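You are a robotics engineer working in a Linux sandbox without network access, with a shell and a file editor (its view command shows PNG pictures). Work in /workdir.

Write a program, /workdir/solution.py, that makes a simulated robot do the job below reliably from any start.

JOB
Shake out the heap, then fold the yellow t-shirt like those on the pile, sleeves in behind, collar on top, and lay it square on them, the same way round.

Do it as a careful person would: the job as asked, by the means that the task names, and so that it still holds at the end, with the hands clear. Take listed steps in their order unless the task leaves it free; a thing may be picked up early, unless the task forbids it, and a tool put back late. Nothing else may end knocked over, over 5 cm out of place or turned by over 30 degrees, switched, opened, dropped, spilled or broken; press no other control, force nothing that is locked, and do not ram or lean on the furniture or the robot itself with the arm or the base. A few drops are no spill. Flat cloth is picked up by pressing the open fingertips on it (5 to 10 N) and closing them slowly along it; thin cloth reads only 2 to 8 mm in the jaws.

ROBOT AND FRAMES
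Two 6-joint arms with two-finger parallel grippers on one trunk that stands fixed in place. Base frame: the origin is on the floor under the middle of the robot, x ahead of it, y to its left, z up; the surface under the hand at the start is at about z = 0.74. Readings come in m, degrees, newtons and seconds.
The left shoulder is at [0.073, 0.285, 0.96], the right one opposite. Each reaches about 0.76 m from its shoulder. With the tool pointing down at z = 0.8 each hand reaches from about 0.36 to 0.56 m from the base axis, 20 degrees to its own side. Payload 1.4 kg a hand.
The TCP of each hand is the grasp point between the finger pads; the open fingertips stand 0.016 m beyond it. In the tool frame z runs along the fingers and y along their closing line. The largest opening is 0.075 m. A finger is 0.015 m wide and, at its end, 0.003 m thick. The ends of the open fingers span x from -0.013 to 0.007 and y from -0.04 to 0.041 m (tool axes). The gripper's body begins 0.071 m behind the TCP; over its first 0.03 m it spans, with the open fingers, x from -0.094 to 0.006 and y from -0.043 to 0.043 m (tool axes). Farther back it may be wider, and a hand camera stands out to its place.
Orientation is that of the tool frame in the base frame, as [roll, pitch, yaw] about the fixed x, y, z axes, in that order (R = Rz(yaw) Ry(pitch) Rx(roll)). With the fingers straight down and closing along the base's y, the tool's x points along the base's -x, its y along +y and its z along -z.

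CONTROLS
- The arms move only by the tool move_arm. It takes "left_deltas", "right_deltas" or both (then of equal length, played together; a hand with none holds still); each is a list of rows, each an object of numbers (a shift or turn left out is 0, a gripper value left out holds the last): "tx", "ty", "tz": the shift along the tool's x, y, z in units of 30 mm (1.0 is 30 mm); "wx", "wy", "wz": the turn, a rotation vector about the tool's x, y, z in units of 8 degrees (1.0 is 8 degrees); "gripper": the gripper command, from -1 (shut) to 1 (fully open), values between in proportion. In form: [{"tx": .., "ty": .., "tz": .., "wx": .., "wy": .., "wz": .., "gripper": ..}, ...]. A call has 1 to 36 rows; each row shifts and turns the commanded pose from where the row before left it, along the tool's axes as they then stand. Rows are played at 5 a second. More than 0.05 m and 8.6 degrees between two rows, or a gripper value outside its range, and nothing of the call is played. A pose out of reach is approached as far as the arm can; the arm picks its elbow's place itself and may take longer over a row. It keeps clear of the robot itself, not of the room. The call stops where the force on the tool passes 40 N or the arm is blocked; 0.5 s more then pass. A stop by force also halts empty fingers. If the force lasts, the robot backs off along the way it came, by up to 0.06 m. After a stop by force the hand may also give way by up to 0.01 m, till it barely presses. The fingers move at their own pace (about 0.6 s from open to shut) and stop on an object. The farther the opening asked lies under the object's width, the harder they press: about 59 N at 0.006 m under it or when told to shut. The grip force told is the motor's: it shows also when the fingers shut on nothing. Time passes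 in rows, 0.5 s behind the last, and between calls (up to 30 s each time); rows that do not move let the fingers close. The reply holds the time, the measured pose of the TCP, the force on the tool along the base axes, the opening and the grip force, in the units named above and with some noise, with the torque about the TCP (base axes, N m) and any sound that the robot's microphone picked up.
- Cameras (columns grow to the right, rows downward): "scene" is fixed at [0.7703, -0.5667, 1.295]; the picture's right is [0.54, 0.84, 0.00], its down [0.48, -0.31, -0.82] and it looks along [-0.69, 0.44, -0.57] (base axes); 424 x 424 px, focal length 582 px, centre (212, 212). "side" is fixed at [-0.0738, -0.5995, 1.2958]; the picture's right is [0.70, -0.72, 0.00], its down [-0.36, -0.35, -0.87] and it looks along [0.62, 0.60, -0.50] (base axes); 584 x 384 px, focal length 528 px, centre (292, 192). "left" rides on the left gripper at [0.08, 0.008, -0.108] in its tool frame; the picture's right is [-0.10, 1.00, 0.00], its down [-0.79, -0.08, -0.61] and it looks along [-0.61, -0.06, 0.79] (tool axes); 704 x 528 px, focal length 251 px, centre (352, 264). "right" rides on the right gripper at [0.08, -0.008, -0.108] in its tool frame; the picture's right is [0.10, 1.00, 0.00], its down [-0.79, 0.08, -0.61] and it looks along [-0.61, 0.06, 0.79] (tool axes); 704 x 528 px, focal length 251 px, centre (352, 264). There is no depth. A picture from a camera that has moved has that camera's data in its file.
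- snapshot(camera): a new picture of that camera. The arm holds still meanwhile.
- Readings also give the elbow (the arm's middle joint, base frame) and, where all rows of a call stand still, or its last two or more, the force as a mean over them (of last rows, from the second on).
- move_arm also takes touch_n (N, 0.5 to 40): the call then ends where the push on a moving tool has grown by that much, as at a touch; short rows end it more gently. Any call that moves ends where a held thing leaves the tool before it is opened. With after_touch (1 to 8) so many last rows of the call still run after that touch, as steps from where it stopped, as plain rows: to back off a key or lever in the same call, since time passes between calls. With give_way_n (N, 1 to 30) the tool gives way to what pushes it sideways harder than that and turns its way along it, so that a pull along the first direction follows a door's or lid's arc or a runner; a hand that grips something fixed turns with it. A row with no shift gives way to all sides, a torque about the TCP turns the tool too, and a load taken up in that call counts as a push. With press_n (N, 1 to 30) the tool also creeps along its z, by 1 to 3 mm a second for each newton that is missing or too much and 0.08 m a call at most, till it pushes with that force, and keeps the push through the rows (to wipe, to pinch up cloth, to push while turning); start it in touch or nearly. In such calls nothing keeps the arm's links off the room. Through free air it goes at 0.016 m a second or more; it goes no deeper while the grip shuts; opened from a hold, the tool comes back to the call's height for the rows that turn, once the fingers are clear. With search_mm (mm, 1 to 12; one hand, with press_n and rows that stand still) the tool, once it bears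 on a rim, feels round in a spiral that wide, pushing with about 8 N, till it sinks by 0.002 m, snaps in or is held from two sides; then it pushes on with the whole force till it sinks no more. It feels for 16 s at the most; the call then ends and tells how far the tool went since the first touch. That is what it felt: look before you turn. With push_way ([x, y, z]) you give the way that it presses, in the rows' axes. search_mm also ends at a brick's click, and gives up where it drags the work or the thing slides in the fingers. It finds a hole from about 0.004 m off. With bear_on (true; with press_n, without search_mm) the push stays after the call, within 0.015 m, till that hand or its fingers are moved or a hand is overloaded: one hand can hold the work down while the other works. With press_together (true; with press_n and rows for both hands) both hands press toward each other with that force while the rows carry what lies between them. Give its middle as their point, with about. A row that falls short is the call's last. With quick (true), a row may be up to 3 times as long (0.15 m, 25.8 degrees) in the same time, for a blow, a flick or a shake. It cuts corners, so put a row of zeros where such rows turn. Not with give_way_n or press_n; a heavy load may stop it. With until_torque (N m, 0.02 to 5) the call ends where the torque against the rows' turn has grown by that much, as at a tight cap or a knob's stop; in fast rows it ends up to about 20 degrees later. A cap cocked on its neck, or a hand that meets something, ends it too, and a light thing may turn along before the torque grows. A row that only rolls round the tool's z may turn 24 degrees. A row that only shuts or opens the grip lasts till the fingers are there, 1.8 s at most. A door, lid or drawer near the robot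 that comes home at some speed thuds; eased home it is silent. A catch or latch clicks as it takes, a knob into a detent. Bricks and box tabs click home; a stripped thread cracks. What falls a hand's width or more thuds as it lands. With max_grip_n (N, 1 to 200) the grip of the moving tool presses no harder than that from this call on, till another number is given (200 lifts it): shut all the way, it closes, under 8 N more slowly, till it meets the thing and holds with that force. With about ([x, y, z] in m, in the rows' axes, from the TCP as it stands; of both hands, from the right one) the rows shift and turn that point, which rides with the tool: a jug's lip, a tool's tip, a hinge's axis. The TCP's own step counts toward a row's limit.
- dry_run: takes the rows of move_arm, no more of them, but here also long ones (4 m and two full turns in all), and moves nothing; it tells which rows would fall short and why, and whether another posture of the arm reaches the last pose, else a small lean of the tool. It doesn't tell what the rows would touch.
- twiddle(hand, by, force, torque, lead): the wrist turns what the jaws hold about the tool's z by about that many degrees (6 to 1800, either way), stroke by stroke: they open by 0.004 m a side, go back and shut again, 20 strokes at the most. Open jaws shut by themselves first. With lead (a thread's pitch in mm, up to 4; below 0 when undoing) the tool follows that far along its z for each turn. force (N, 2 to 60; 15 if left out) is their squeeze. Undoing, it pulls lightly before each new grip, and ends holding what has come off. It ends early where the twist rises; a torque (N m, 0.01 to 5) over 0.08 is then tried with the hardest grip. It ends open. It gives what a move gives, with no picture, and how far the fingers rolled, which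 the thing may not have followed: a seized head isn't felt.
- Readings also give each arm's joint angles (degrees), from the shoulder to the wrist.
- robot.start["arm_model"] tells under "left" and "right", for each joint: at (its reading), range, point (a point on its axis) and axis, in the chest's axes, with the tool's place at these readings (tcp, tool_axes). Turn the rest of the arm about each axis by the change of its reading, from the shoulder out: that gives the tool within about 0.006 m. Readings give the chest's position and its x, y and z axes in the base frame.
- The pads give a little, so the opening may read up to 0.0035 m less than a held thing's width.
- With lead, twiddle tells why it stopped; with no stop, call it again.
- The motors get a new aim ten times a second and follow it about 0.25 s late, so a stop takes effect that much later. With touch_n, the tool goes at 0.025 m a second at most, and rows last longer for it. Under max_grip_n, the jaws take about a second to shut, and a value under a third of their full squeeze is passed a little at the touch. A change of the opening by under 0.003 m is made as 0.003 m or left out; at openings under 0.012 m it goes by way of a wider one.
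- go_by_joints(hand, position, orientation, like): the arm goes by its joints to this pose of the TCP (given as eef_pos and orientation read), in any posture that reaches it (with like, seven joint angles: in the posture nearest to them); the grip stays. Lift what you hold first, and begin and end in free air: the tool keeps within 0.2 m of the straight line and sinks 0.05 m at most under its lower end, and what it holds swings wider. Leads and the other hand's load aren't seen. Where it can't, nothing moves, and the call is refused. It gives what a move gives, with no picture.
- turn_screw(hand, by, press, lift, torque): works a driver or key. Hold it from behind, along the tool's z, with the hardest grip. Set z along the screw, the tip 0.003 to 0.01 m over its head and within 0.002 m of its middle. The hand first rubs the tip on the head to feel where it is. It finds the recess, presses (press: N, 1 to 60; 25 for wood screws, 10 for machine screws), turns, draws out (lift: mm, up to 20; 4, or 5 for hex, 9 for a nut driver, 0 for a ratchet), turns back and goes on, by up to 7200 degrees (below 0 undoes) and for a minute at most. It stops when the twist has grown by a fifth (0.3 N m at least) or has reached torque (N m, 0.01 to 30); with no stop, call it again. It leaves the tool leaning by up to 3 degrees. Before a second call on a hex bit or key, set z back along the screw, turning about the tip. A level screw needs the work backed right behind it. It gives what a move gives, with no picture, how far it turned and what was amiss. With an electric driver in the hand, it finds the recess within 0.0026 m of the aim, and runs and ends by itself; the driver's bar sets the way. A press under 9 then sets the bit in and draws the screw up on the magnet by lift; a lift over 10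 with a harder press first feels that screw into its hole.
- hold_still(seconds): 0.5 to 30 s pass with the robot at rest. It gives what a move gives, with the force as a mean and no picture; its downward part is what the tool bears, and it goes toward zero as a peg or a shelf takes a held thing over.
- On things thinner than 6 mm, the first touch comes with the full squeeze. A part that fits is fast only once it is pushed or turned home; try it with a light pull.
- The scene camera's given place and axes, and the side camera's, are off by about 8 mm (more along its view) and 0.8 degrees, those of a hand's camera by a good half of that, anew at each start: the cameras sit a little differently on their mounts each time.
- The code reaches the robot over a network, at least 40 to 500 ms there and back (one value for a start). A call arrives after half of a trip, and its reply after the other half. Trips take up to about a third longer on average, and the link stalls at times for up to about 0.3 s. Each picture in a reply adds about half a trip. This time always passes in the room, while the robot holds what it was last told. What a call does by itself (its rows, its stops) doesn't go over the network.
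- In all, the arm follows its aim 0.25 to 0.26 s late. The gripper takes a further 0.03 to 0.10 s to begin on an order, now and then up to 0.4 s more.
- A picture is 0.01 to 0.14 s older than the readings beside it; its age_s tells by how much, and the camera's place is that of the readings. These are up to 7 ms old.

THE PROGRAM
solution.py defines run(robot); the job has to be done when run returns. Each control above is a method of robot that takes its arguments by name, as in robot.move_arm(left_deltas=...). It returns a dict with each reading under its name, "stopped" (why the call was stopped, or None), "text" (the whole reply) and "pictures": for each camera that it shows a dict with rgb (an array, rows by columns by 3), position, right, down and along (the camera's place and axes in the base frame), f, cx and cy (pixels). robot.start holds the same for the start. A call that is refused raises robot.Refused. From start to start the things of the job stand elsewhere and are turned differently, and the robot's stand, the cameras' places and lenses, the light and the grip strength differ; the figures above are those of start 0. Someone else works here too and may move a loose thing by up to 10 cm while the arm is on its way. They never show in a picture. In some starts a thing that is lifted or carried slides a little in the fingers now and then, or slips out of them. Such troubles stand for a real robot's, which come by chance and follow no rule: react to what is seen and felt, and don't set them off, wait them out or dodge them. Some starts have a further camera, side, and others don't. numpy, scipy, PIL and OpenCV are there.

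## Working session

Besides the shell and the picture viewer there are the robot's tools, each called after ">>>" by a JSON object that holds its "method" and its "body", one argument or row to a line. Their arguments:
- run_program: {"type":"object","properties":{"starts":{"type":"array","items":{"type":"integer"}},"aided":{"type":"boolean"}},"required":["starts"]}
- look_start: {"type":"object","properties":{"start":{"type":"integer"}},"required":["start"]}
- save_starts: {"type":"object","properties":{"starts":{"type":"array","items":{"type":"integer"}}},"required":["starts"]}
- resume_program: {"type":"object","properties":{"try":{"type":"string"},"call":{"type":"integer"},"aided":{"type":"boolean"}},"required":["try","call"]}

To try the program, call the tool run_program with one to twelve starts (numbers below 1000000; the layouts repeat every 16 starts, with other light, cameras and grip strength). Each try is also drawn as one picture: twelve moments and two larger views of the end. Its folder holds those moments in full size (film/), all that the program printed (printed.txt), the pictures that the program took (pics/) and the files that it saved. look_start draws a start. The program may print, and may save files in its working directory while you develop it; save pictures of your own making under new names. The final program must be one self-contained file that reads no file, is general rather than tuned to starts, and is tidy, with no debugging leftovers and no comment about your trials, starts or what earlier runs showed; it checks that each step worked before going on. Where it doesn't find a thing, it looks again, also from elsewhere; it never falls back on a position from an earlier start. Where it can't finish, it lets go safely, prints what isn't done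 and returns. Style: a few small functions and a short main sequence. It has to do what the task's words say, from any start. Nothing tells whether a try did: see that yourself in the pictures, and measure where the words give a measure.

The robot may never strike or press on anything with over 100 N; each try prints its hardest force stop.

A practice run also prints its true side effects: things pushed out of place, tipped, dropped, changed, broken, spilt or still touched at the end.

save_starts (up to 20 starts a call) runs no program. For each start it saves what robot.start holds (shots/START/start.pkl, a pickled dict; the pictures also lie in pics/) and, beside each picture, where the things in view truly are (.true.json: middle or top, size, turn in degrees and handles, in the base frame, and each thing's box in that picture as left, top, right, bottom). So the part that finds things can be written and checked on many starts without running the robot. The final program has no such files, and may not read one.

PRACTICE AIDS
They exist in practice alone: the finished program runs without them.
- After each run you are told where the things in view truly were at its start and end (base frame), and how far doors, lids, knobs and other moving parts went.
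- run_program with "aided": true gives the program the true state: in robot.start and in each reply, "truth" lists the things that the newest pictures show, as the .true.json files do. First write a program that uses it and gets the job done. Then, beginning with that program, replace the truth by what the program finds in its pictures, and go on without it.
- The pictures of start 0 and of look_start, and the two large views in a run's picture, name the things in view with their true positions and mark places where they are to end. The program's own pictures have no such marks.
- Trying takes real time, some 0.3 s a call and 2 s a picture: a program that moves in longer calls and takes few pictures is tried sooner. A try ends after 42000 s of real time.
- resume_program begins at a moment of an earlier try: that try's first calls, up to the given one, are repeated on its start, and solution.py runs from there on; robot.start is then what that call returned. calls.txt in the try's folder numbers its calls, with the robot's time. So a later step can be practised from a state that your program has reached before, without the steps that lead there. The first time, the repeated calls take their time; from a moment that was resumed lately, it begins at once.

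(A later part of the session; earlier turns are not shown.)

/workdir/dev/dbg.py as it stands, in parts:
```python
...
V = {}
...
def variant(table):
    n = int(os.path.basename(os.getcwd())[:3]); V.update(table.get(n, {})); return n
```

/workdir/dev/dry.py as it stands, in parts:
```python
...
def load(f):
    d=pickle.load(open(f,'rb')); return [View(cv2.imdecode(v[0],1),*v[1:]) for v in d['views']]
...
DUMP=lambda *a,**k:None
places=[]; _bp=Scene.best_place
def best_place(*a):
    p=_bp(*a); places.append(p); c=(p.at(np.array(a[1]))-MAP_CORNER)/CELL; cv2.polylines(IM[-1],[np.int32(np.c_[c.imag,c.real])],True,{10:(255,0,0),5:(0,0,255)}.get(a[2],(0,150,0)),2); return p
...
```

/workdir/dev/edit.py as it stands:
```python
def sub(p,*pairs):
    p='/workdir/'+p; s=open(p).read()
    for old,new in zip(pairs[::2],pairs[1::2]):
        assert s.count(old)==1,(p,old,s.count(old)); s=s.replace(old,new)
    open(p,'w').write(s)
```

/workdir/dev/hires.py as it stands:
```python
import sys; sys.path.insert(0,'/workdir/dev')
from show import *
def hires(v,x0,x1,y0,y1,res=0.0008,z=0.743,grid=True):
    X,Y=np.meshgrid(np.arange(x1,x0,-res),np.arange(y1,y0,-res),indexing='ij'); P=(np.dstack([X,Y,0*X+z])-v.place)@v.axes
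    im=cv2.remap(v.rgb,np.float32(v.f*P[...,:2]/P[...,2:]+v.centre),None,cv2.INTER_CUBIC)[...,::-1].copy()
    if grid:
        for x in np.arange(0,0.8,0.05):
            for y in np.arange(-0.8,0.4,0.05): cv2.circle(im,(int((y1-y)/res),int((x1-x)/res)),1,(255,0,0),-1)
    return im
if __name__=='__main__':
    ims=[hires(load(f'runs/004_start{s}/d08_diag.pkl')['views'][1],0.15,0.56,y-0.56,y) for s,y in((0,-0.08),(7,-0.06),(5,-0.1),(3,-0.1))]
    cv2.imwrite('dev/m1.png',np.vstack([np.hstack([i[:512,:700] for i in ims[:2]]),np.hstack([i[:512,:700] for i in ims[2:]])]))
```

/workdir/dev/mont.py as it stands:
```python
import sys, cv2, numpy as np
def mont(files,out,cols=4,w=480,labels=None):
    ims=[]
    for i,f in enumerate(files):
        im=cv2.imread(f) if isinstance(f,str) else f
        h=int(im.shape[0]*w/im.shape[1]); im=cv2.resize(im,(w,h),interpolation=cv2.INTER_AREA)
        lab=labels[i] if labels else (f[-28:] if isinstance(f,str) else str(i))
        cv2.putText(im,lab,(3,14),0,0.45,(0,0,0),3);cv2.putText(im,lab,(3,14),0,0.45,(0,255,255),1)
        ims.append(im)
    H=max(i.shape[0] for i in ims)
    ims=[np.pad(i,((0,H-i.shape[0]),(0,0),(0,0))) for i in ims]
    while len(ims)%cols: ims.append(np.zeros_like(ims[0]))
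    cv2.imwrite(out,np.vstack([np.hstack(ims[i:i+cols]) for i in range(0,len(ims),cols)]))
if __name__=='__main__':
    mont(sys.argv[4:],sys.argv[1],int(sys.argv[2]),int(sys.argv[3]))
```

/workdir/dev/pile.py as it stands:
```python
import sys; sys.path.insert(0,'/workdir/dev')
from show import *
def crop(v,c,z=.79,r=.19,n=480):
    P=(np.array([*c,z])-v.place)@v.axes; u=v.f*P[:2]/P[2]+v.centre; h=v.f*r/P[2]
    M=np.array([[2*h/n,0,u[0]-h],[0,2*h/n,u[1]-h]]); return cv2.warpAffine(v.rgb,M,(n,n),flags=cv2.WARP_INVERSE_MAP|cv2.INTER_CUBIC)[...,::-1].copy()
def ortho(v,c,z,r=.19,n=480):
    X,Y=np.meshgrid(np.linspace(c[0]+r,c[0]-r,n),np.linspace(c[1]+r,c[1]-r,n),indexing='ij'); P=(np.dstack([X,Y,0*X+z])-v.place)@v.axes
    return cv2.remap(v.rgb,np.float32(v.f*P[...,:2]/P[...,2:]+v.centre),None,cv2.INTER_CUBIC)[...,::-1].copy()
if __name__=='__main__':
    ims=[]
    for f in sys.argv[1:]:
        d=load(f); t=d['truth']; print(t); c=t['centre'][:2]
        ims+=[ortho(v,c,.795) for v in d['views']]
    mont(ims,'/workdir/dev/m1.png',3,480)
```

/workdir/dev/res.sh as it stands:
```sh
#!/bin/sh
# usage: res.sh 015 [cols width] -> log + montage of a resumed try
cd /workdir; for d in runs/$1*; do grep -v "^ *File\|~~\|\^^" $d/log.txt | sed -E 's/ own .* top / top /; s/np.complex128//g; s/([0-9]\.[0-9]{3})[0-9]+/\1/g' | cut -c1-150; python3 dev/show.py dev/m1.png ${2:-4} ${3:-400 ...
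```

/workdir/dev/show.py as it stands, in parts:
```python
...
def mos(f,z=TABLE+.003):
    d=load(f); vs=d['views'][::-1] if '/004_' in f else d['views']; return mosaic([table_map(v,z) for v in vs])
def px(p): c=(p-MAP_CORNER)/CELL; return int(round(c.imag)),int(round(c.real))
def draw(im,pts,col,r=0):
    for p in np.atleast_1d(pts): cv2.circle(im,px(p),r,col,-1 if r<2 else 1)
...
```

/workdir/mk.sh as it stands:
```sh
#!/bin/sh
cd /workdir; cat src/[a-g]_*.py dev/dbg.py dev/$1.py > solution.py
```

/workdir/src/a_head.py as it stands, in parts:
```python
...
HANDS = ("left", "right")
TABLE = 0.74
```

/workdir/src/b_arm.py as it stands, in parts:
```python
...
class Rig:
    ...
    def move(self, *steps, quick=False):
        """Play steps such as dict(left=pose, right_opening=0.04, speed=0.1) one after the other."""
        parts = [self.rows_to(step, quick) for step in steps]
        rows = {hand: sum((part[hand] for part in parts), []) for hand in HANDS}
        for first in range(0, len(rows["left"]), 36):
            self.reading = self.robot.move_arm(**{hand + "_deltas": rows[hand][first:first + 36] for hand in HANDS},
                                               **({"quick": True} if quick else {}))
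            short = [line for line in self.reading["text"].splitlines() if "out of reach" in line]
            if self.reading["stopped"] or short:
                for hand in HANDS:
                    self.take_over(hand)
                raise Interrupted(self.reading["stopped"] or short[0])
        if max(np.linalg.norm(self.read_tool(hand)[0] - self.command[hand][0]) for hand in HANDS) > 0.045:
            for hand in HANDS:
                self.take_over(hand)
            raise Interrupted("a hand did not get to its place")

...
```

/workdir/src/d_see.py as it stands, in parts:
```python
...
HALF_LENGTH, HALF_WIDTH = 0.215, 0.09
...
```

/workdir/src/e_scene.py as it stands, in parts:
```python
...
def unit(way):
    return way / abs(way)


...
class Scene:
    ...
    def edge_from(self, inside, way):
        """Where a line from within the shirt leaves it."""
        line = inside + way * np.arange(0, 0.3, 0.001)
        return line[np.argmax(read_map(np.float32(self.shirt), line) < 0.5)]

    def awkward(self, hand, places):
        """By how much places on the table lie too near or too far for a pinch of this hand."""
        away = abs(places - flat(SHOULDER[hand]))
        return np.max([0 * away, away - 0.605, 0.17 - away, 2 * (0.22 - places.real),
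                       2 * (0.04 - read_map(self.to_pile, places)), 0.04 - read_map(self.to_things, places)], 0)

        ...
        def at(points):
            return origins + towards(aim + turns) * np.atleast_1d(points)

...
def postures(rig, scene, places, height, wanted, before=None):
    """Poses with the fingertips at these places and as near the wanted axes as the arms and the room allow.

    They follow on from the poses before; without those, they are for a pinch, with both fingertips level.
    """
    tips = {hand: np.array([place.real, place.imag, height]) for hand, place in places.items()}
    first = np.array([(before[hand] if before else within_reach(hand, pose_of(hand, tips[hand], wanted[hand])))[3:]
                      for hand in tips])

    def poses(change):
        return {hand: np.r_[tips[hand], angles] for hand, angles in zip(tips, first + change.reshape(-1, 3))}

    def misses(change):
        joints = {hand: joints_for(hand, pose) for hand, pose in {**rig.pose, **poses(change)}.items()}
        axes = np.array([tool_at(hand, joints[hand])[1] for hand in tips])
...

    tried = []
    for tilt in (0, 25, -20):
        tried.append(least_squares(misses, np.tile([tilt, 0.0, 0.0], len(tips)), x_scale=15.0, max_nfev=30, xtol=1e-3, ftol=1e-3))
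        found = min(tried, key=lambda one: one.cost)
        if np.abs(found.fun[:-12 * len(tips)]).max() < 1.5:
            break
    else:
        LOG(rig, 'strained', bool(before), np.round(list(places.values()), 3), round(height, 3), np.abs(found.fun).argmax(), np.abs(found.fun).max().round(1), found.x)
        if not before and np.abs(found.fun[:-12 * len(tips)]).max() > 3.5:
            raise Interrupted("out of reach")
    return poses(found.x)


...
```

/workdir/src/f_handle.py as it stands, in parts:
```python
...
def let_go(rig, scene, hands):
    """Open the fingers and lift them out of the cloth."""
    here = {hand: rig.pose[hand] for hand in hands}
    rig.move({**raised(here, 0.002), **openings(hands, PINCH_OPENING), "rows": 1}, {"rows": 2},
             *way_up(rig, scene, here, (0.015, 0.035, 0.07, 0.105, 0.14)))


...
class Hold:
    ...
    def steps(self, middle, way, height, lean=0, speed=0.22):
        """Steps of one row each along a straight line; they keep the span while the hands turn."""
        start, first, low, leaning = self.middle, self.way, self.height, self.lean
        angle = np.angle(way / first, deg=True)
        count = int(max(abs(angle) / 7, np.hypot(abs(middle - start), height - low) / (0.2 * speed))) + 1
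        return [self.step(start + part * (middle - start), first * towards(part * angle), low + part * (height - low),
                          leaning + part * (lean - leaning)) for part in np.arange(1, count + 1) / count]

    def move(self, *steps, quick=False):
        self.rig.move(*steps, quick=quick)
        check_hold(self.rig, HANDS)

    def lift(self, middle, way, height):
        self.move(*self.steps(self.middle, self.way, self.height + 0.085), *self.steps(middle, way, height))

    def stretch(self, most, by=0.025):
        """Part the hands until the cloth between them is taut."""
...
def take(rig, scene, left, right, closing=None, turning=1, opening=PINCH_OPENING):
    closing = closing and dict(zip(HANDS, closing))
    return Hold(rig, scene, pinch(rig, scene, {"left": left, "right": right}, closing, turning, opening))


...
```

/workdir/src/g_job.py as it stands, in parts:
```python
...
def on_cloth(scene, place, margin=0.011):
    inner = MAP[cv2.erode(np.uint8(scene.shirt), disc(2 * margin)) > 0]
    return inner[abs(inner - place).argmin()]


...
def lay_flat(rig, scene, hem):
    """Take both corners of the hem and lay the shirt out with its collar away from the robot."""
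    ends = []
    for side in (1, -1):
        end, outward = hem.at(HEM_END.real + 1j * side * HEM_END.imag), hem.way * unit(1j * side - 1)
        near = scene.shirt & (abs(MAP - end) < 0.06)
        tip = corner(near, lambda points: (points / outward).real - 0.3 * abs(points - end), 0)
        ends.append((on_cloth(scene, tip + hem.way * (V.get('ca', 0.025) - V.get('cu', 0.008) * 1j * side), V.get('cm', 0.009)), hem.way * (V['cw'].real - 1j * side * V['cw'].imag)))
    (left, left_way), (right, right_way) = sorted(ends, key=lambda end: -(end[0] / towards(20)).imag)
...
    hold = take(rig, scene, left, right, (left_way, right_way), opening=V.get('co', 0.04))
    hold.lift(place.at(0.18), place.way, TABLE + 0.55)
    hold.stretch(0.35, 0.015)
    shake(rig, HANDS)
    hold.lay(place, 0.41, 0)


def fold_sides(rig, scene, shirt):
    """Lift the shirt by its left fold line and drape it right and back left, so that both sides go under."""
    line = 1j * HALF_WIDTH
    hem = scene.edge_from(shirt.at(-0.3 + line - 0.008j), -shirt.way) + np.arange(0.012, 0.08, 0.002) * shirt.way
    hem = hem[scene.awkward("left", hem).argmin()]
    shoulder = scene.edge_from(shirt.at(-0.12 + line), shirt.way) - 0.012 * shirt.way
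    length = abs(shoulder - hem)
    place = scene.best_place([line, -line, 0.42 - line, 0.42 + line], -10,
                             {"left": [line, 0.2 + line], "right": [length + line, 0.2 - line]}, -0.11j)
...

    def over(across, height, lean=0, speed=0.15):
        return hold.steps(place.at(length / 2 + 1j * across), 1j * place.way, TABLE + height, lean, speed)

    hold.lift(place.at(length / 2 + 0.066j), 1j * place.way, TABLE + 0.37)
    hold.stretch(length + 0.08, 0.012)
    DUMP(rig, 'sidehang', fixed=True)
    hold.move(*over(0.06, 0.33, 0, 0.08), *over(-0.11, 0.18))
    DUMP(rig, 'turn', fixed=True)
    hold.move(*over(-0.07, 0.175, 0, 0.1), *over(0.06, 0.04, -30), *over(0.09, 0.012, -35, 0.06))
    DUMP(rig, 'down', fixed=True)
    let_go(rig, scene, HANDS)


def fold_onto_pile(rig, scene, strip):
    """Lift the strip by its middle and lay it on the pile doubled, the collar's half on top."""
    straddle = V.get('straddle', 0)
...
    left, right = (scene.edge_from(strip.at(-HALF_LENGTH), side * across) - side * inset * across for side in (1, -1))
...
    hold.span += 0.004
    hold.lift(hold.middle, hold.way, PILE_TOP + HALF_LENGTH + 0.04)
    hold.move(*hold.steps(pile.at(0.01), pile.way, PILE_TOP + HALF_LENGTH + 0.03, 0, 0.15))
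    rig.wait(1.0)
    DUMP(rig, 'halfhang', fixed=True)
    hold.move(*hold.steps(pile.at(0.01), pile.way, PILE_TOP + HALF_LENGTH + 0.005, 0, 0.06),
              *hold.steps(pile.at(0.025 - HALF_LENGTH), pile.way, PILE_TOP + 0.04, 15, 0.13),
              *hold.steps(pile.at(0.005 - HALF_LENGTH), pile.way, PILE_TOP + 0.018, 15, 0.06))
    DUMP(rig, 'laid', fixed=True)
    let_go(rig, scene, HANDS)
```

>>> {"method": "resume_program", "body": {
  "try": "009_start5",
  "call": 78,
  "aided": true
}}

```text
start 5: the program ran to its end; ended at 196 s after 17 calls; force stops 0; side effects: none; picture: runs/019_start5/film.png
truly, at the start (base frame, m): yellow t-shirt middle [0.312, -0.308, 0.774], its own corners (two of the hem, then the upper outer ends) [[0.268, -0.301, 0.741], [0.318, -0.281, 0.742], [0.428, -0.299, 0.741], [0.272, -0.366, 0.741]], the middle of its top edge [0.342, -0.309, 0.796], 18% lying open; folded pink t-shirt middle [0.381, 0.074, 0.771], turned -94.0 degrees; folded blue t-shirt middle [0.391, 0.073, 0.75], turned -96.0 degrees; mini blender base middle [0.539, -0.553, 0.782], turned -90.0 degrees
truly, at the end (base frame, m): yellow t-shirt middle [0.383, -0.275, 0.745], its own corners (two of the hem, then the upper outer ends) [[0.243, -0.126, 0.749], [0.221, -0.394, 0.747], [0.509, -0.442, 0.757], [0.5, -0.049, 0.754]], the middle of its top edge [0.571, -0.293, 0.742], 83% lying open; folded pink t-shirt middle [0.381, 0.074, 0.771], turned -94.0 degrees; folded blue t-shirt middle [0.391, 0.073, 0.75], turned -96.0 degrees
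```

```bash
cd /workdir && echo "dict(ops=['flat'], cw=1+1j, ca=0.011, cu=0.011, cm=0.007)" > dev/variant.txt
```

```text
(no output)
```

>>> {"method": "resume_program", "body": {
  "try": "009_start5",
  "call": 78,
  "aided": true
}}

```text
start 5: the program ran to its end; ended at 197 s after 16 calls; force stops 0; side effects: none; picture: runs/020_start5/film.png
truly, at the start (base frame, m): yellow t-shirt middle [0.312, -0.308, 0.774], its own corners (two of the hem, then the upper outer ends) [[0.268, -0.301, 0.741], [0.318, -0.281, 0.742], [0.428, -0.299, 0.741], [0.272, -0.366, 0.741]], the middle of its top edge [0.342, -0.309, 0.796], 18% lying open; folded pink t-shirt middle [0.381, 0.074, 0.771], turned -94.0 degrees; folded blue t-shirt middle [0.391, 0.073, 0.75], turned -96.0 degrees; mini blender base middle [0.539, -0.553, 0.782], turned -90.0 degrees
truly, at the end (base frame, m): yellow t-shirt middle [0.393, -0.288, 0.746], its own corners (two of the hem, then the upper outer ends) [[0.239, -0.112, 0.747], [0.225, -0.399, 0.747], [0.461, -0.465, 0.742], [0.532, -0.078, 0.751]], the middle of its top edge [0.578, -0.317, 0.745], 80% lying open; folded pink t-shirt middle [0.381, 0.074, 0.771], turned -94.0 degrees; folded blue t-shirt middle [0.391, 0.073, 0.75], turned -96.0 degrees
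```

```bash
cd /workdir; dev/res.sh 019 | grep  "shut\|stretch\|after\|Inter"; dev/res.sh 020 | grep  "shut\|stretch\|after\|Inter"; python3 dev/show.py dev/m1.png 2 800 runs/019*/d*after*.pkl runs/020*/d*after*.pkl
```

```text
 160.1    32 shut [('left', 0.003), ('right', 0.005)]
 165.9    66 stretch 0.271 0.262 1.1
 166.7    71 stretch 0.286 0.269 1.5
 167.7    77 stretch 0.301 0.276 1.9
 168.5    82 stretch 0.316 0.282 5.0
 195.9   172 d01_after_flat call 17 open 0.83 top 0.769
 161.1    34 shut [('left', 0.002), ('right', 0.004)]
 166.9    70 stretch 0.283 0.272 1.2
 167.8    74 stretch 0.298 0.281 2.4
 168.8    79 stretch 0.313 0.286 3.8
 197.2   165 d01_after_flat call 16 open 0.8 top 0.777
```

View /workdir/dev/m1.png

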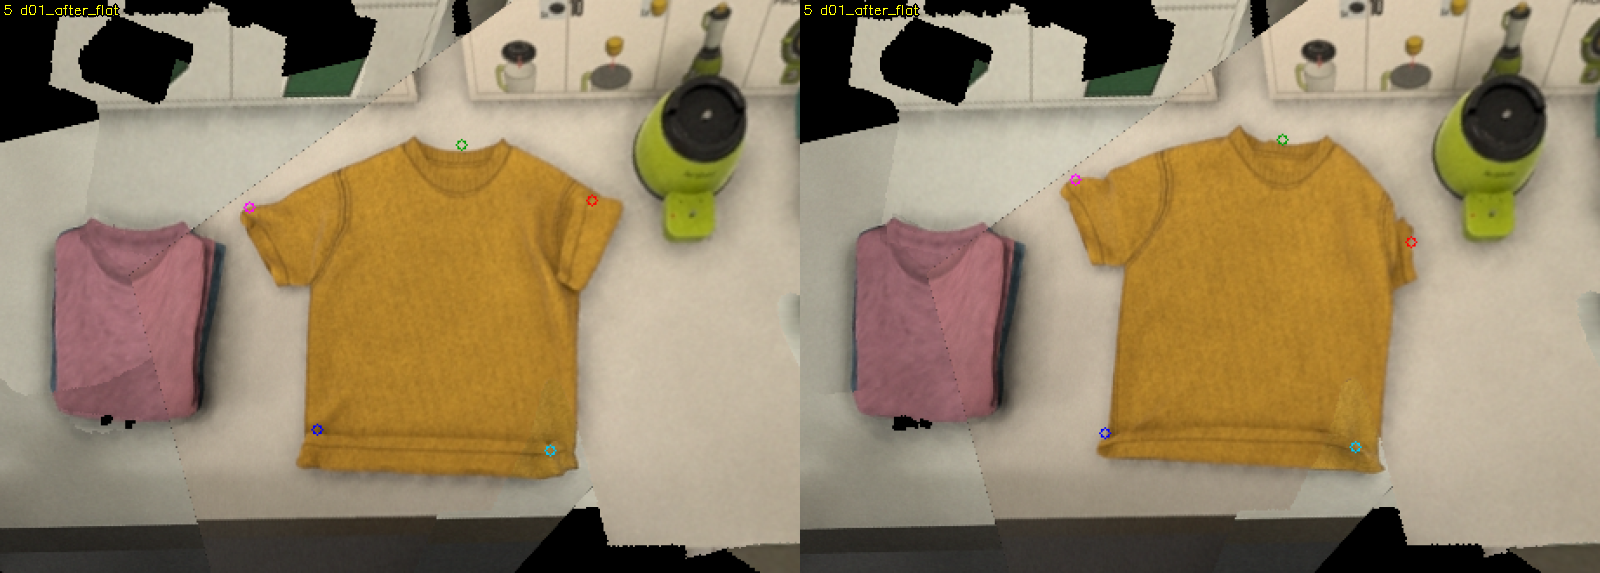

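```bash
cd /workdir && grep -h pressed runs/0{19,20}*/log.txt | cut -c1-200; python3 - <<'E'
import sys; sys.path.insert(0,'dev')
from hires import *
ims=[]
for f,b in (('runs/009_start5/d05_after_sleeves.pkl',(0.40,0.56,-0.46,-0.06)),('runs/019_start5/d01_after_flat.pkl',(0.16,0.32,-0.46,-0.06)),('runs/009_start5/d06_after_flat.pkl',(0.15,0.31,-0.45,-0.05))):
    d=load(f); print(d['truth']['own_corners'],d['truth']['corners']); row=[]
    for v in d['views'][:2]:
        im=hires(v,*b,res=0.0005)[:320,:800].copy()
        for p in d['truth']['own_corners']: cv2.circle(im,(int((b[3]-p[1])/.0005),int((b[1]-p[0])/.0005)),5,(0,0,255),1)
        row.append(im)
    ims.append(np.hstack(row))
cv2.imwrite('dev/m1.png',np.vstack(ims))
E
```

```text
 156.7    11 pressed {'left': ((14.3), 2.7, [0.47, -0.126, 0.74, 20.39, 17.957, 39.905]), 'right': ((11.0), 5.8, [0.48, -0.382, 0.74, 0.0, 0.0, 13.333])}
 157.6    11 pressed {'left': ((13.8), 1.8, [0.47, -0.12, 0.74, 21.564, 1.35, 3.431]), 'right': ((10.5), 4.8, [0.478, -0.388, 0.74, -0.0, -0.0, 55.882])}
[[0.491, -0.111, 0.742], [0.48, -0.402, 0.742], [0.324, -0.5, 0.768], [0.237, -0.081, 0.75]] [[0.21, -0.083, 0.742], [0.295, -0.494, 0.743], [0.494, -0.4, 0.755], [0.491, -0.111, 0.742]]
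[[0.243, -0.126, 0.749], [0.221, -0.394, 0.747], [0.509, -0.442, 0.757], [0.5, -0.049, 0.754]] [[0.199, -0.418, 0.754], [0.499, -0.481, 0.751], [0.5, -0.049, 0.754], [0.212, -0.11, 0.759]]
[[0.211, -0.105, 0.766], [0.171, -0.375, 0.744], [0.515, -0.403, 0.755], [0.485, -0.018, 0.764]] [[0.16, -0.38, 0.753], [0.507, -0.444, 0.751], [0.485, -0.018, 0.764], [0.179, -0.102, 0.759]]
```

View /workdir/dev/m1.png

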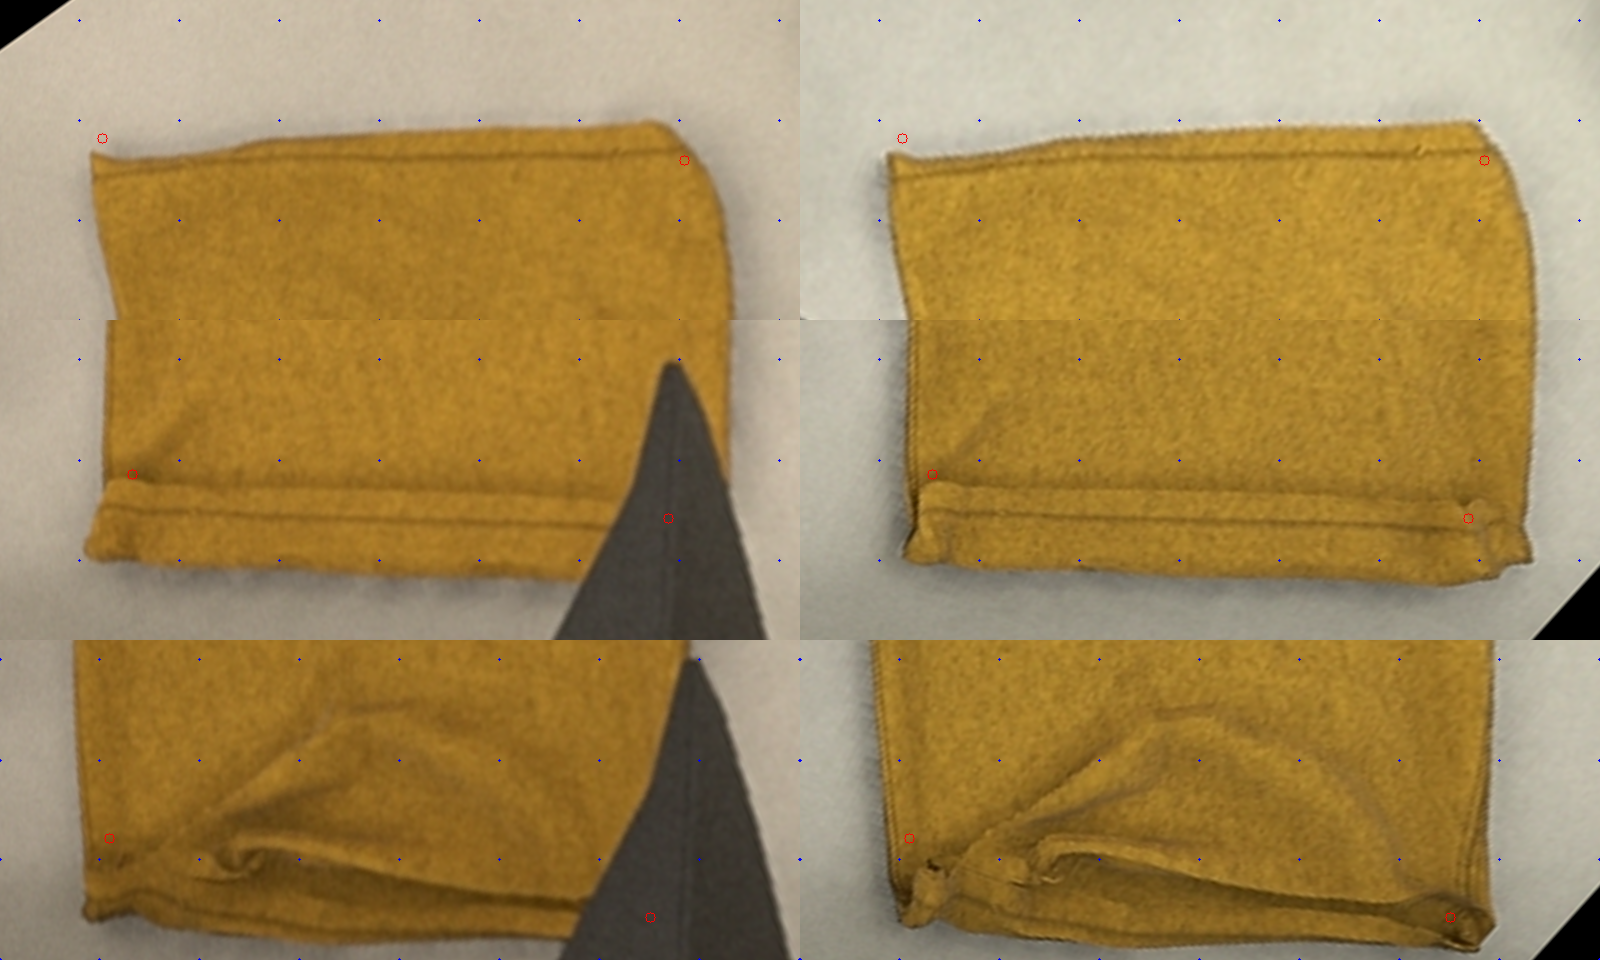

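```bash
cd /workdir && cat > /tmp/e.py <<'E'
exec(open('dev/edit.py').read())
s=open('src/g_job.py').read()
a=s.index("        ends.append((on_cloth"); b=s.index("    (left, left_way)")
s=s[:a]+'''        inside = on_cloth(scene, tip + hem.way * (0.02 - V['cu'] * 1j * side))
        ends.append((scene.edge_from(inside, -hem.way) + V['ca'] * hem.way, hem.way * V['cw']))
'''+s[b:]
open('src/g_job.py','w').write(s)
E
python3 /tmp/e.py; ./mk.sh exp8; echo "dict(ops=['flat'], cw=1, ca=0.001, cu=0.011)" > dev/variant.txt
```

```text
(no output)
```

>>> {"method": "resume_program", "body": {
  "try": "009_start5",
  "call": 78,
  "aided": true
}}

```text
start 5: the program ran to its end; ended at 193 s after 18 calls; force stops 0; side effects: none; picture: runs/021_start5/film.png
truly, at the start (base frame, m): yellow t-shirt middle [0.312, -0.308, 0.774], its own corners (two of the hem, then the upper outer ends) [[0.268, -0.301, 0.741], [0.318, -0.281, 0.742], [0.428, -0.299, 0.741], [0.272, -0.366, 0.741]], the middle of its top edge [0.342, -0.309, 0.796], 18% lying open; folded pink t-shirt middle [0.381, 0.074, 0.771], turned -94.0 degrees; folded blue t-shirt middle [0.391, 0.073, 0.75], turned -96.0 degrees; mini blender base middle [0.539, -0.553, 0.782], turned -90.0 degrees
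truly, at the end (base frame, m): yellow t-shirt middle [0.429, -0.263, 0.746], its own corners (two of the hem, then the upper outer ends) [[0.231, -0.1, 0.76], [0.237, -0.386, 0.759], [0.564, -0.442, 0.755], [0.55, -0.043, 0.746]], the middle of its top edge [0.609, -0.278, 0.744], 85% lying open; folded pink t-shirt middle [0.381, 0.074, 0.771], turned -94.0 degrees; folded blue t-shirt middle [0.391, 0.073, 0.75], turned -96.0 degrees
```

```bash
cd /workdir && echo "dict(ops=['flat'], cw=1j, ca=0.002, cu=0.019)" > dev/variant.txt
```

```text
(no output)
```

>>> {"method": "resume_program", "body": {
  "try": "009_start5",
  "call": 78,
  "aided": true
}}

```text
start 5: the program ran to its end; ended at 196 s after 18 calls; force stops 0; side effects: none; picture: runs/022_start5/film.png
truly, at the start (base frame, m): yellow t-shirt middle [0.312, -0.308, 0.774], its own corners (two of the hem, then the upper outer ends) [[0.268, -0.301, 0.741], [0.318, -0.281, 0.742], [0.428, -0.299, 0.741], [0.272, -0.366, 0.741]], the middle of its top edge [0.342, -0.309, 0.796], 18% lying open; folded pink t-shirt middle [0.381, 0.074, 0.771], turned -94.0 degrees; folded blue t-shirt middle [0.391, 0.073, 0.75], turned -96.0 degrees; mini blender base middle [0.539, -0.553, 0.782], turned -90.0 degrees
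truly, at the end (base frame, m): yellow t-shirt middle [0.396, -0.27, 0.747], its own corners (two of the hem, then the upper outer ends) [[0.233, -0.112, 0.76], [0.204, -0.408, 0.761], [0.49, -0.461, 0.75], [0.523, -0.057, 0.747]], the middle of its top edge [0.586, -0.282, 0.743], 82% lying open; folded pink t-shirt middle [0.381, 0.074, 0.771], turned -94.0 degrees; folded blue t-shirt middle [0.391, 0.073, 0.75], turned -96.0 degrees
```

```bash
cd /workdir; dev/res.sh 021 | grep  "shut\|pressed\|after\|Inter"; dev/res.sh 022 | grep  "shut\|pressed\|after\|Inter"; python3 dev/show.py dev/m1.png 2 700 runs/021*/d*after*.pkl runs/022*/d*after*.pkl
```

```text
 156.3    15 pressed {'left': ((14.0), 2.9, [0.479, -0.119, 0.74, 21.1, -15.769, -35.323]), 'right': ((11.9), 6.4, [0.499, -0.386, 0.74, -0.0, 0.0, -7
 159.1    41 shut [('left', 0.001), ('right', 0.001)]
 192.5   190 d01_after_flat call 18 open 0.85 top 0.767
 156.8    15 pressed {'left': ((14.0), 2.7, [0.478, -0.127, 0.74, 21.982, 18.442, 38.311]), 'right': ((11.0), 3.9, [0.496, -0.378, 0.74, 0.0, 0.0, 12.
 160.1    40 shut [('left', 0.003), ('right', 0.003)]
 195.4   179 d01_after_flat call 18 open 0.82 top 0.776
```

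View /workdir/dev/m1.png

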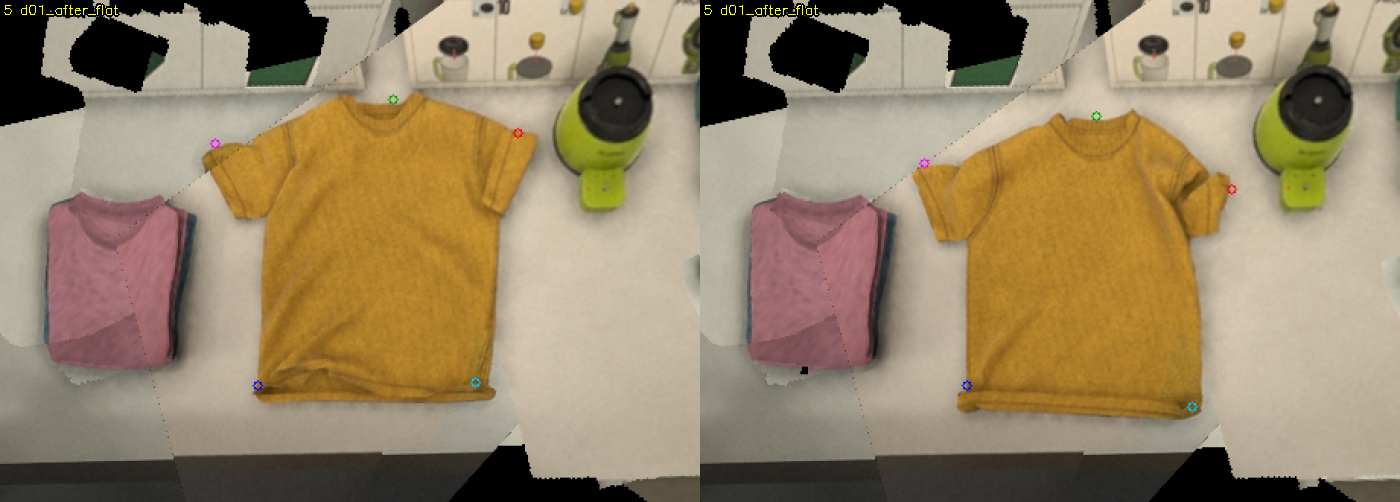

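```bash
cd /workdir && cat > /tmp/e.py <<'E'
exec(open('dev/edit.py').read())
sub('src/e_scene.py',
'''    tips = {hand: np.array([place.real, place.imag, height]) for hand, place in places.items()}
''','''    tips = {hand: np.array([place.real, place.imag, z]) for (hand, place), z in zip(places.items(), np.broadcast_to(height, len(places)))}
''',"round(height, 3)","np.round(height, 3)")
sub('src/f_handle.py',
'''np.hypot(abs(middle - start), height - low) /''','''np.hypot(abs(middle - start), np.abs(height - low).max()) /''')
s=open('src/g_job.py').read()
a=s.index("def fold_sides"); b=s.index("def fold_onto_pile")
s=s[:a]+'''def fold_sides(rig, scene, shirt):
    """Lift the shirt by its left fold line and drape it right and back left, so that both sides go under."""
    half = np.array([V.get('hw', 0.078), HALF_WIDTH])
    hem = scene.edge_from(shirt.at(-0.3 + 1j * V.get('hu', half[0])), -shirt.way) + np.arange(V.get('hin', 0.03), 0.08, 0.002) * shirt.way
    hem = hem[scene.awkward("left", hem).argmin()]
    shoulder = scene.edge_from(shirt.at(-0.12 + 1j * half[1]), shirt.way) - 0.012 * shirt.way
    length = abs(shoulder - hem)
    place = scene.best_place([-0.02 + 0.09j, -0.02 - 0.09j, 0.38 - 0.09j, 0.38 + 0.09j], -10,
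                             {"left": [0.09j, 0.17 + 0.09j], "right": [length + 0.09j, 0.17 - 0.09j]}, -0.1j)
    hold = take(rig, scene, hem, shoulder, (1j * shirt.way,) * 2, place.way / shirt.way, 0.036)

    def over(across, height, lean=0, speed=0.15):
        near, far = place.at(np.array([0, length]) + 1j * across)
        return hold.steps((near + far) / 2, 1j * unit(far - near), TABLE + height, lean, speed)

    hold.lift(place.at(length / 2 + 0.066j), 1j * place.way, TABLE + 0.37)
    hold.stretch(length + 0.08, 0.012)
    DUMP(rig, 'sidehang', fixed=True)
    hold.move(*over(0.15 - half, 0.15 + 2 * half, 0, 0.08), *over(-0.02 - half, 2 * half))
    DUMP(rig, 'turn', fixed=True)
    hold.move(*over(0.02 - half, 2 * half - 0.005, 0, 0.1), *over(half - 0.03, 0.04, -30), *over(half, 0.012, -35, 0.06))
    DUMP(rig, 'down', fixed=True)
    let_go(rig, scene, HANDS)


'''+s[b:]
s=s.replace("(0.02 - V['cu'] * 1j * side)","(0.02 - 0.019j * side)").replace("V['ca'] * hem.way, hem.way * V['cw']","V.get('ca', 0.001) * hem.way, 1j * hem.way").replace("opening=V.get('co', 0.04)","opening=0.04")
open('src/g_job.py','w').write(s)
E
python3 /tmp/e.py; ./mk.sh exp8; echo "dict(ops=['flat','sides','pile'])" > dev/variant.txt; python3 dev/dry.py 5 7 -a | cut -c1-200
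```

```text
5 shake sim 60 cpu 1.6 place (0.25-0.26j) 10 cost 0.020 0.002  
5 flat sim 31 cpu 2.2 place (0.21-0.25j) 0 cost 0.057 0.004  
5 sides1 sim 31 cpu 3.2 place (0.22-0.28j) 0 cost 0.012 (0.009, 'arm7-3', 'call', 12, [0.18, -0.26, 1.01, 33.27, -14.01, 92.55], [0.61, -0.27, 1.03, 39.46, 23.23, -6.32])  
5 pile0 sim 21 cpu 1.9  0.001  
7 shake sim 61 cpu 1.7 place (0.27-0.28j) 14 cost 0.021 0.003  
7 flat sim 32 cpu 2.2 place (0.22-0.27j) 0 cost 0.031 0.002  
7 sides1 sim 29 cpu 2.2 place (0.24-0.24j) -10 cost 0.004 0.004  
7 pile0 sim 25 cpu 3.0  (0.014, 'trunk0-0', 'call', 6, [0.18, 0.16, 0.8, -39.48, -34.97, -28.91], [0.21, 0.01, 0.8, -2.77, 18.02, -111.51])  
```

>>> {"method": "resume_program", "body": {
  "try": "009_start5",
  "call": 78,
  "aided": true
}}

```text
start 5: the program ran to its end; ended at 277 s after 59 calls; force stops 0; side effects: none; picture: runs/023_start5/film.png
truly, at the start (base frame, m): yellow t-shirt middle [0.312, -0.308, 0.774], its own corners (two of the hem, then the upper outer ends) [[0.268, -0.301, 0.741], [0.318, -0.281, 0.742], [0.428, -0.299, 0.741], [0.272, -0.366, 0.741]], the middle of its top edge [0.342, -0.309, 0.796], 18% lying open; folded pink t-shirt middle [0.381, 0.074, 0.771], turned -94.0 degrees; folded blue t-shirt middle [0.391, 0.073, 0.75], turned -96.0 degrees; mini blender base middle [0.539, -0.553, 0.782], turned -90.0 degrees
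truly, at the end (base frame, m): yellow t-shirt middle [0.365, 0.065, 0.799], its own corners (two of the hem, then the upper outer ends) [[0.442, 0.065, 0.788], [0.43, 0.019, 0.789], [0.393, 0.04, 0.804], [0.439, 0.059, 0.806]], the middle of its top edge [0.481, 0.047, 0.784], 29% lying open; folded pink t-shirt middle [0.381, 0.074, 0.771], turned -94.0 degrees; folded blue t-shirt middle [0.391, 0.073, 0.75], turned -96.0 degrees
```

```bash
cd /workdir; dev/res.sh 023 | grep -v "pressed"; cat > dev/abc.py <<'E'
import sys; sys.path.insert(0,'/workdir/dev')
from pile import *
ims=[];labs=[]
for d in sys.argv[1:]:
    d=glob.glob('/workdir/runs/%s*'%d)[0]
    for f in sorted(glob.glob(d+'/d*after*.pkl')):
        D=load(f); c=D['truth']['centre'][:2]
        if 'pile' in f: ims+=[ortho(D['views'][2],c,.795,.17),ortho(D['views'][0],c,.795,.17)]; labs+=[f[-18:-4],'']; print(D['truth'])
        else:
            im=mos(f)[...,::-1].copy()
            for p,k in zip(D['truth']['own_corners'],[(255,0,0),(255,200,0),(0,0,255),(255,0,255)]): draw(im,complex(*p[:2]),k,2)
            u,v=px(complex(*c)); ims.append(im[max(v-130,0):v+130,u-130:u+130][::-1,::-1].copy()); labs.append(f[-18:-4])
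mont(ims,'/workdir/dev/m1.png',4,430,labs)
E
python3 dev/abc.py 023
```

```text
 149.2     5 resumed /workdir/runs/009_start5 78 True
 149.2     5 {'ops': ['flat', 'sides', 'pile']}
 149.2     5 Fit(origin=(0.072-0.287j), way=(-0.998-0.061j), share=(0.858))
 159.7    39 shut [('left', 0.003), ('right', 0.001)]
 164.7    72 stretch 0.267 0.26 0.7
 165.7    77 stretch 0.282 0.27 2.5
 166.6    81 stretch 0.297 0.278 2.7
 167.6    84 stretch 0.312 0.286 2.2
 168.4    88 stretch 0.327 0.293 4.6
 195.1   156 d01_after_flat call 18 open 0.83 top 0.773
 195.1   156 Fit(origin=(0.603-0.265j), way=(0.999-0.011j), share=(0.666))
 204.8   181 shut [('left', 0.000), ('right', 0.003)]
 208.5   201 stretch 0.353 0.347 0.4
 209.4   205 stretch 0.365 0.359 0.3
 210.2   209 stretch 0.377 0.372 0.9
 211.1   213 stretch 0.389 0.383 0.3
 211.9   217 stretch 0.401 0.391 0.7
 213.1   223 stretch 0.413 0.4 0.6
 214.1   227 stretch 0.425 0.406 3.2
 214.9   233 d02_sidehang call 31 open 0.22 top 1.118
 219.4   257 d03_turn call 34 open 0.39 top 0.932
 224.1   296 d04_down call 37 open 0.46 top 0.781
 240.0   323 d05_after_sides call 43 open 0.47 top 0.781
 240.0   323 Fit(origin=(0.629-0.292j), way=(0.997-0.071j), share=(0.744))
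 249.6   357 shut [('left', 0.003), ('right', 0.003)]
 258.7   420 d06_halfhang call 50 open 0.15 top 1.045
 263.5   466 d07_laid call 53 open 0.28 top 0.831
 276.9   491 d08_after_pile call 59 open 0.29 top 0.83
{'name': 'yellow t-shirt', 'centre': [0.365, 0.065, 0.799], 'corners': [[0.266, -0.01, 0.799], [0.423, -0.042, 0.789], [0.463, 0.15, 0.796], [0.283, 0.172, 0.799]], 'top_z': 0.83, 'own_corners': [[0.442, 0.065, 0.788], [0.43, 0.019, 0.789], [0.393, 0.04, 0.804], [0.439, 0.059, 0.806]], 'lies_open': 0.29, 'neck': [0.481, 0.047, 0.784]}
```

View /workdir/dev/m1.png

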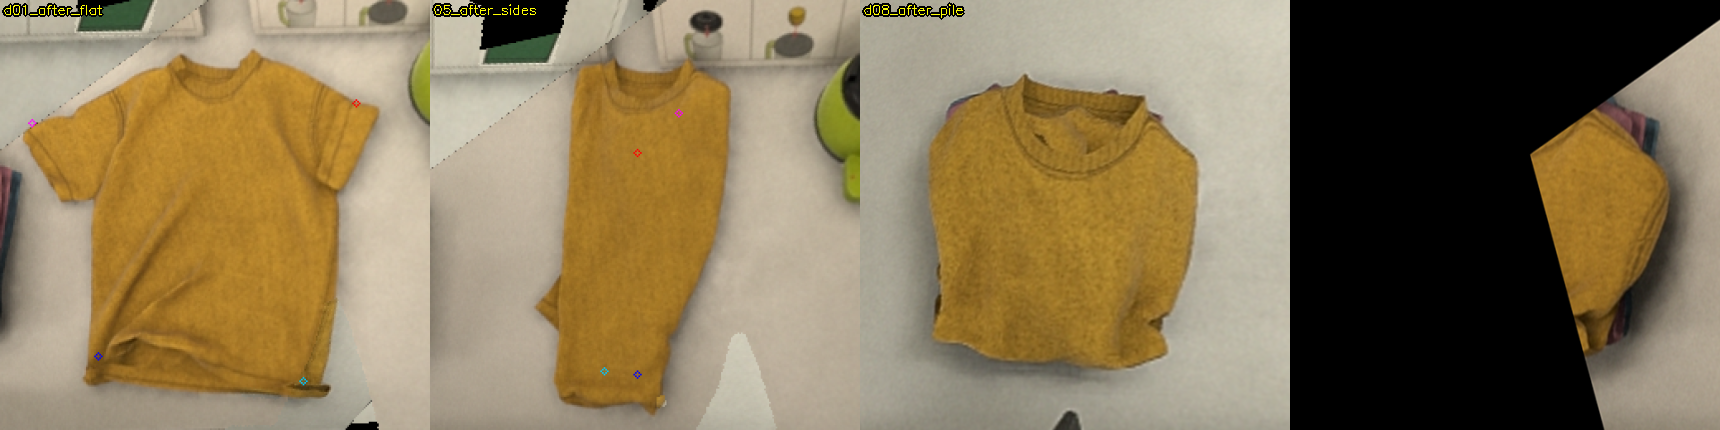

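```bash
cd /workdir && ls runs | tail -4
cat src/g_job.py | sed -n 66,140p; grep pressed runs/023_start5/log.txt | cut -c1-220
```

```text
020_start5
021_start5
022_start5
023_start5
    cuff = np.linspace(SLEEVE_END, CUFF_END, 6) - 0.005 - 0.016j
    cuff = top.at(cuff.real + 1j * side * cuff.imag)
    ends = [cuff[scene.awkward("left" if side * top.way.real > 0 else "right", cuff).argmin()],
            top.at(SHOULDER_END.real - 0.015 - 1j * side * SHOULDER_END.imag)]
    left, right = sorted((on_cloth(scene, end) for end in ends), key=lambda end: -(end / towards(20)).imag)
    place = spread_place(scene)
    hold = take(rig, scene, left, right)
    hold.lift(place.at(0.15), place.way, TABLE + 0.52)
    spread(hold, place, 0.36)


def lay_flat(rig, scene, hem):
    """Take both corners of the hem and lay the shirt out with its collar away from the robot."""
    ends = []
    for side in (1, -1):
        end, outward = hem.at(HEM_END.real + 1j * side * HEM_END.imag), hem.way * unit(1j * side - 1)
        near = scene.shirt & (abs(MAP - end) < 0.06)
        tip = corner(near, lambda points: (points / outward).real - 0.3 * abs(points - end), 0)
        inside = on_cloth(scene, tip + hem.way * (0.02 - 0.019j * side))
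        ends.append((scene.edge_from(inside, -hem.way) + V.get('ca', 0.001) * hem.way, 1j * hem.way))
    (left, left_way), (right, right_way) = sorted(ends, key=lambda end: -(end[0] / towards(20)).imag)
    shape = [0.155j, -0.155j, 0.2 - 0.17j, 0.28 - 0.23j, 0.4 - 0.15j, 0.4 + 0.12j, 0.28 + 0.17j]
    place = scene.best_place(shape, 5, {"left": [0.145j, 0.09j], "right": [-0.145j, 0.38 + 0.09j]}, 0.41 + 0.15j)
    hold = take(rig, scene, left, right, (left_way, right_way), opening=0.04)
    hold.lift(place.at(0.18), place.way, TABLE + 0.55)
    hold.stretch(0.35, 0.015)
    shake(rig, HANDS)
    hold.lay(place, 0.41, 0)


def fold_sides(rig, scene, shirt):
    """Lift the shirt by its left fold line and drape it right and back left, so that both sides go under."""
    half = np.array([V.get('hw', 0.078), HALF_WIDTH])
    hem = scene.edge_from(shirt.at(-0.3 + 1j * V.get('hu', half[0])), -shirt.way) + np.arange(V.get('hin', 0.03), 0.08, 0.002) * shirt.way
    hem = hem[scene.awkward("left", hem).argmin()]
    shoulder = scene.edge_from(shirt.at(-0.12 + 1j * half[1]), shirt.way) - 0.012 * shirt.way
    length = abs(shoulder - hem)
    place = scene.best_place([-0.02 + 0.09j, -0.02 - 0.09j, 0.38 - 0.09j, 0.38 + 0.09j], -10,
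                             {"left": [0.09j, 0.17 + 0.09j], "right": [length + 0.09j, 0.17 - 0.09j]}, -0.1j)
    hold = take(rig, scene, hem, shoulder, (1j * shirt.way,) * 2, place.way / shirt.way, 0.036)

    def over(across, height, lean=0, speed=0.15):
        near, far = place.at(np.array([0, length]) + 1j * across)
        return hold.steps((near + far) / 2, 1j * unit(far - near), TABLE + height, lean, speed)

    hold.lift(place.at(length / 2 + 0.066j), 1j * place.way, TABLE + 0.37)
    hold.stretch(length + 0.08, 0.012)
    DUMP(rig, 'sidehang', fixed=True)
    hold.move(*over(0.15 - half, 0.15 + 2 * half, 0, 0.08), *over(-0.02 - half, 2 * half))
    DUMP(rig, 'turn', fixed=True)
    hold.move(*over(0.02 - half, 2 * half - 0.005, 0, 0.1), *over(half - 0.03, 0.04, -30), *over(half, 0.012, -35, 0.06))
    DUMP(rig, 'down', fixed=True)
    let_go(rig, scene, HANDS)


def fold_onto_pile(rig, scene, strip):
    """Lift the strip by its middle and lay it on the pile doubled, the collar's half on top."""
    straddle = V.get('straddle', 0)
    pile, across, inset = scene.pile, 1j * strip.way, 0.01 if straddle else 0.018
    left, right = (scene.edge_from(strip.at(-HALF_LENGTH), side * across) - side * inset * across for side in (1, -1))
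    hold = take(rig, scene, left, right, (across if straddle else strip.way,) * 2, pile.way / strip.way, 0.036 if straddle else 0.045)
    hold.span += 0.004
    hold.lift(hold.middle, hold.way, PILE_TOP + HALF_LENGTH + 0.04)
    hold.move(*hold.steps(pile.at(0.01), pile.way, PILE_TOP + HALF_LENGTH + 0.03, 0, 0.15))
    rig.wait(1.0)
    DUMP(rig, 'halfhang', fixed=True)
    hold.move(*hold.steps(pile.at(0.01), pile.way, PILE_TOP + HALF_LENGTH + 0.005, 0, 0.06),
              *hold.steps(pile.at(0.025 - HALF_LENGTH), pile.way, PILE_TOP + 0.04, 15, 0.13),
              *hold.steps(pile.at(0.005 - HALF_LENGTH), pile.way, PILE_TOP + 0.018, 15, 0.06))
    DUMP(rig, 'laid', fixed=True)
    let_go(rig, scene, HANDS)
 156.5    14 pressed {'left': ((15.0), 2.2, [0.479, -0.127, 0.74, 22.141, 18.506, 38.162]), 'right': ((10.8), 3.5, [0.497, -0.378, 0.74, -0.0, -0.0, 12.549])}
 202.2   164 pressed {'left': ((12.7), 3.4, [0.226, -0.183, 0.74, 1.277, -14.163, 95.196]), 'right': ((13.9), 2.8, [0.567, -0.175, 0.74, 22.915, -3.98, -9.25])}
 246.2   332 pressed {'left': ((16.7), 1.8, [0.42, -0.202, 0.74, 27.5, -17.587, -30.261]), 'right': ((11.0), 9.5, [0.41, -0.347, 0.74, -1.132, 5.562, -78.522])}
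```

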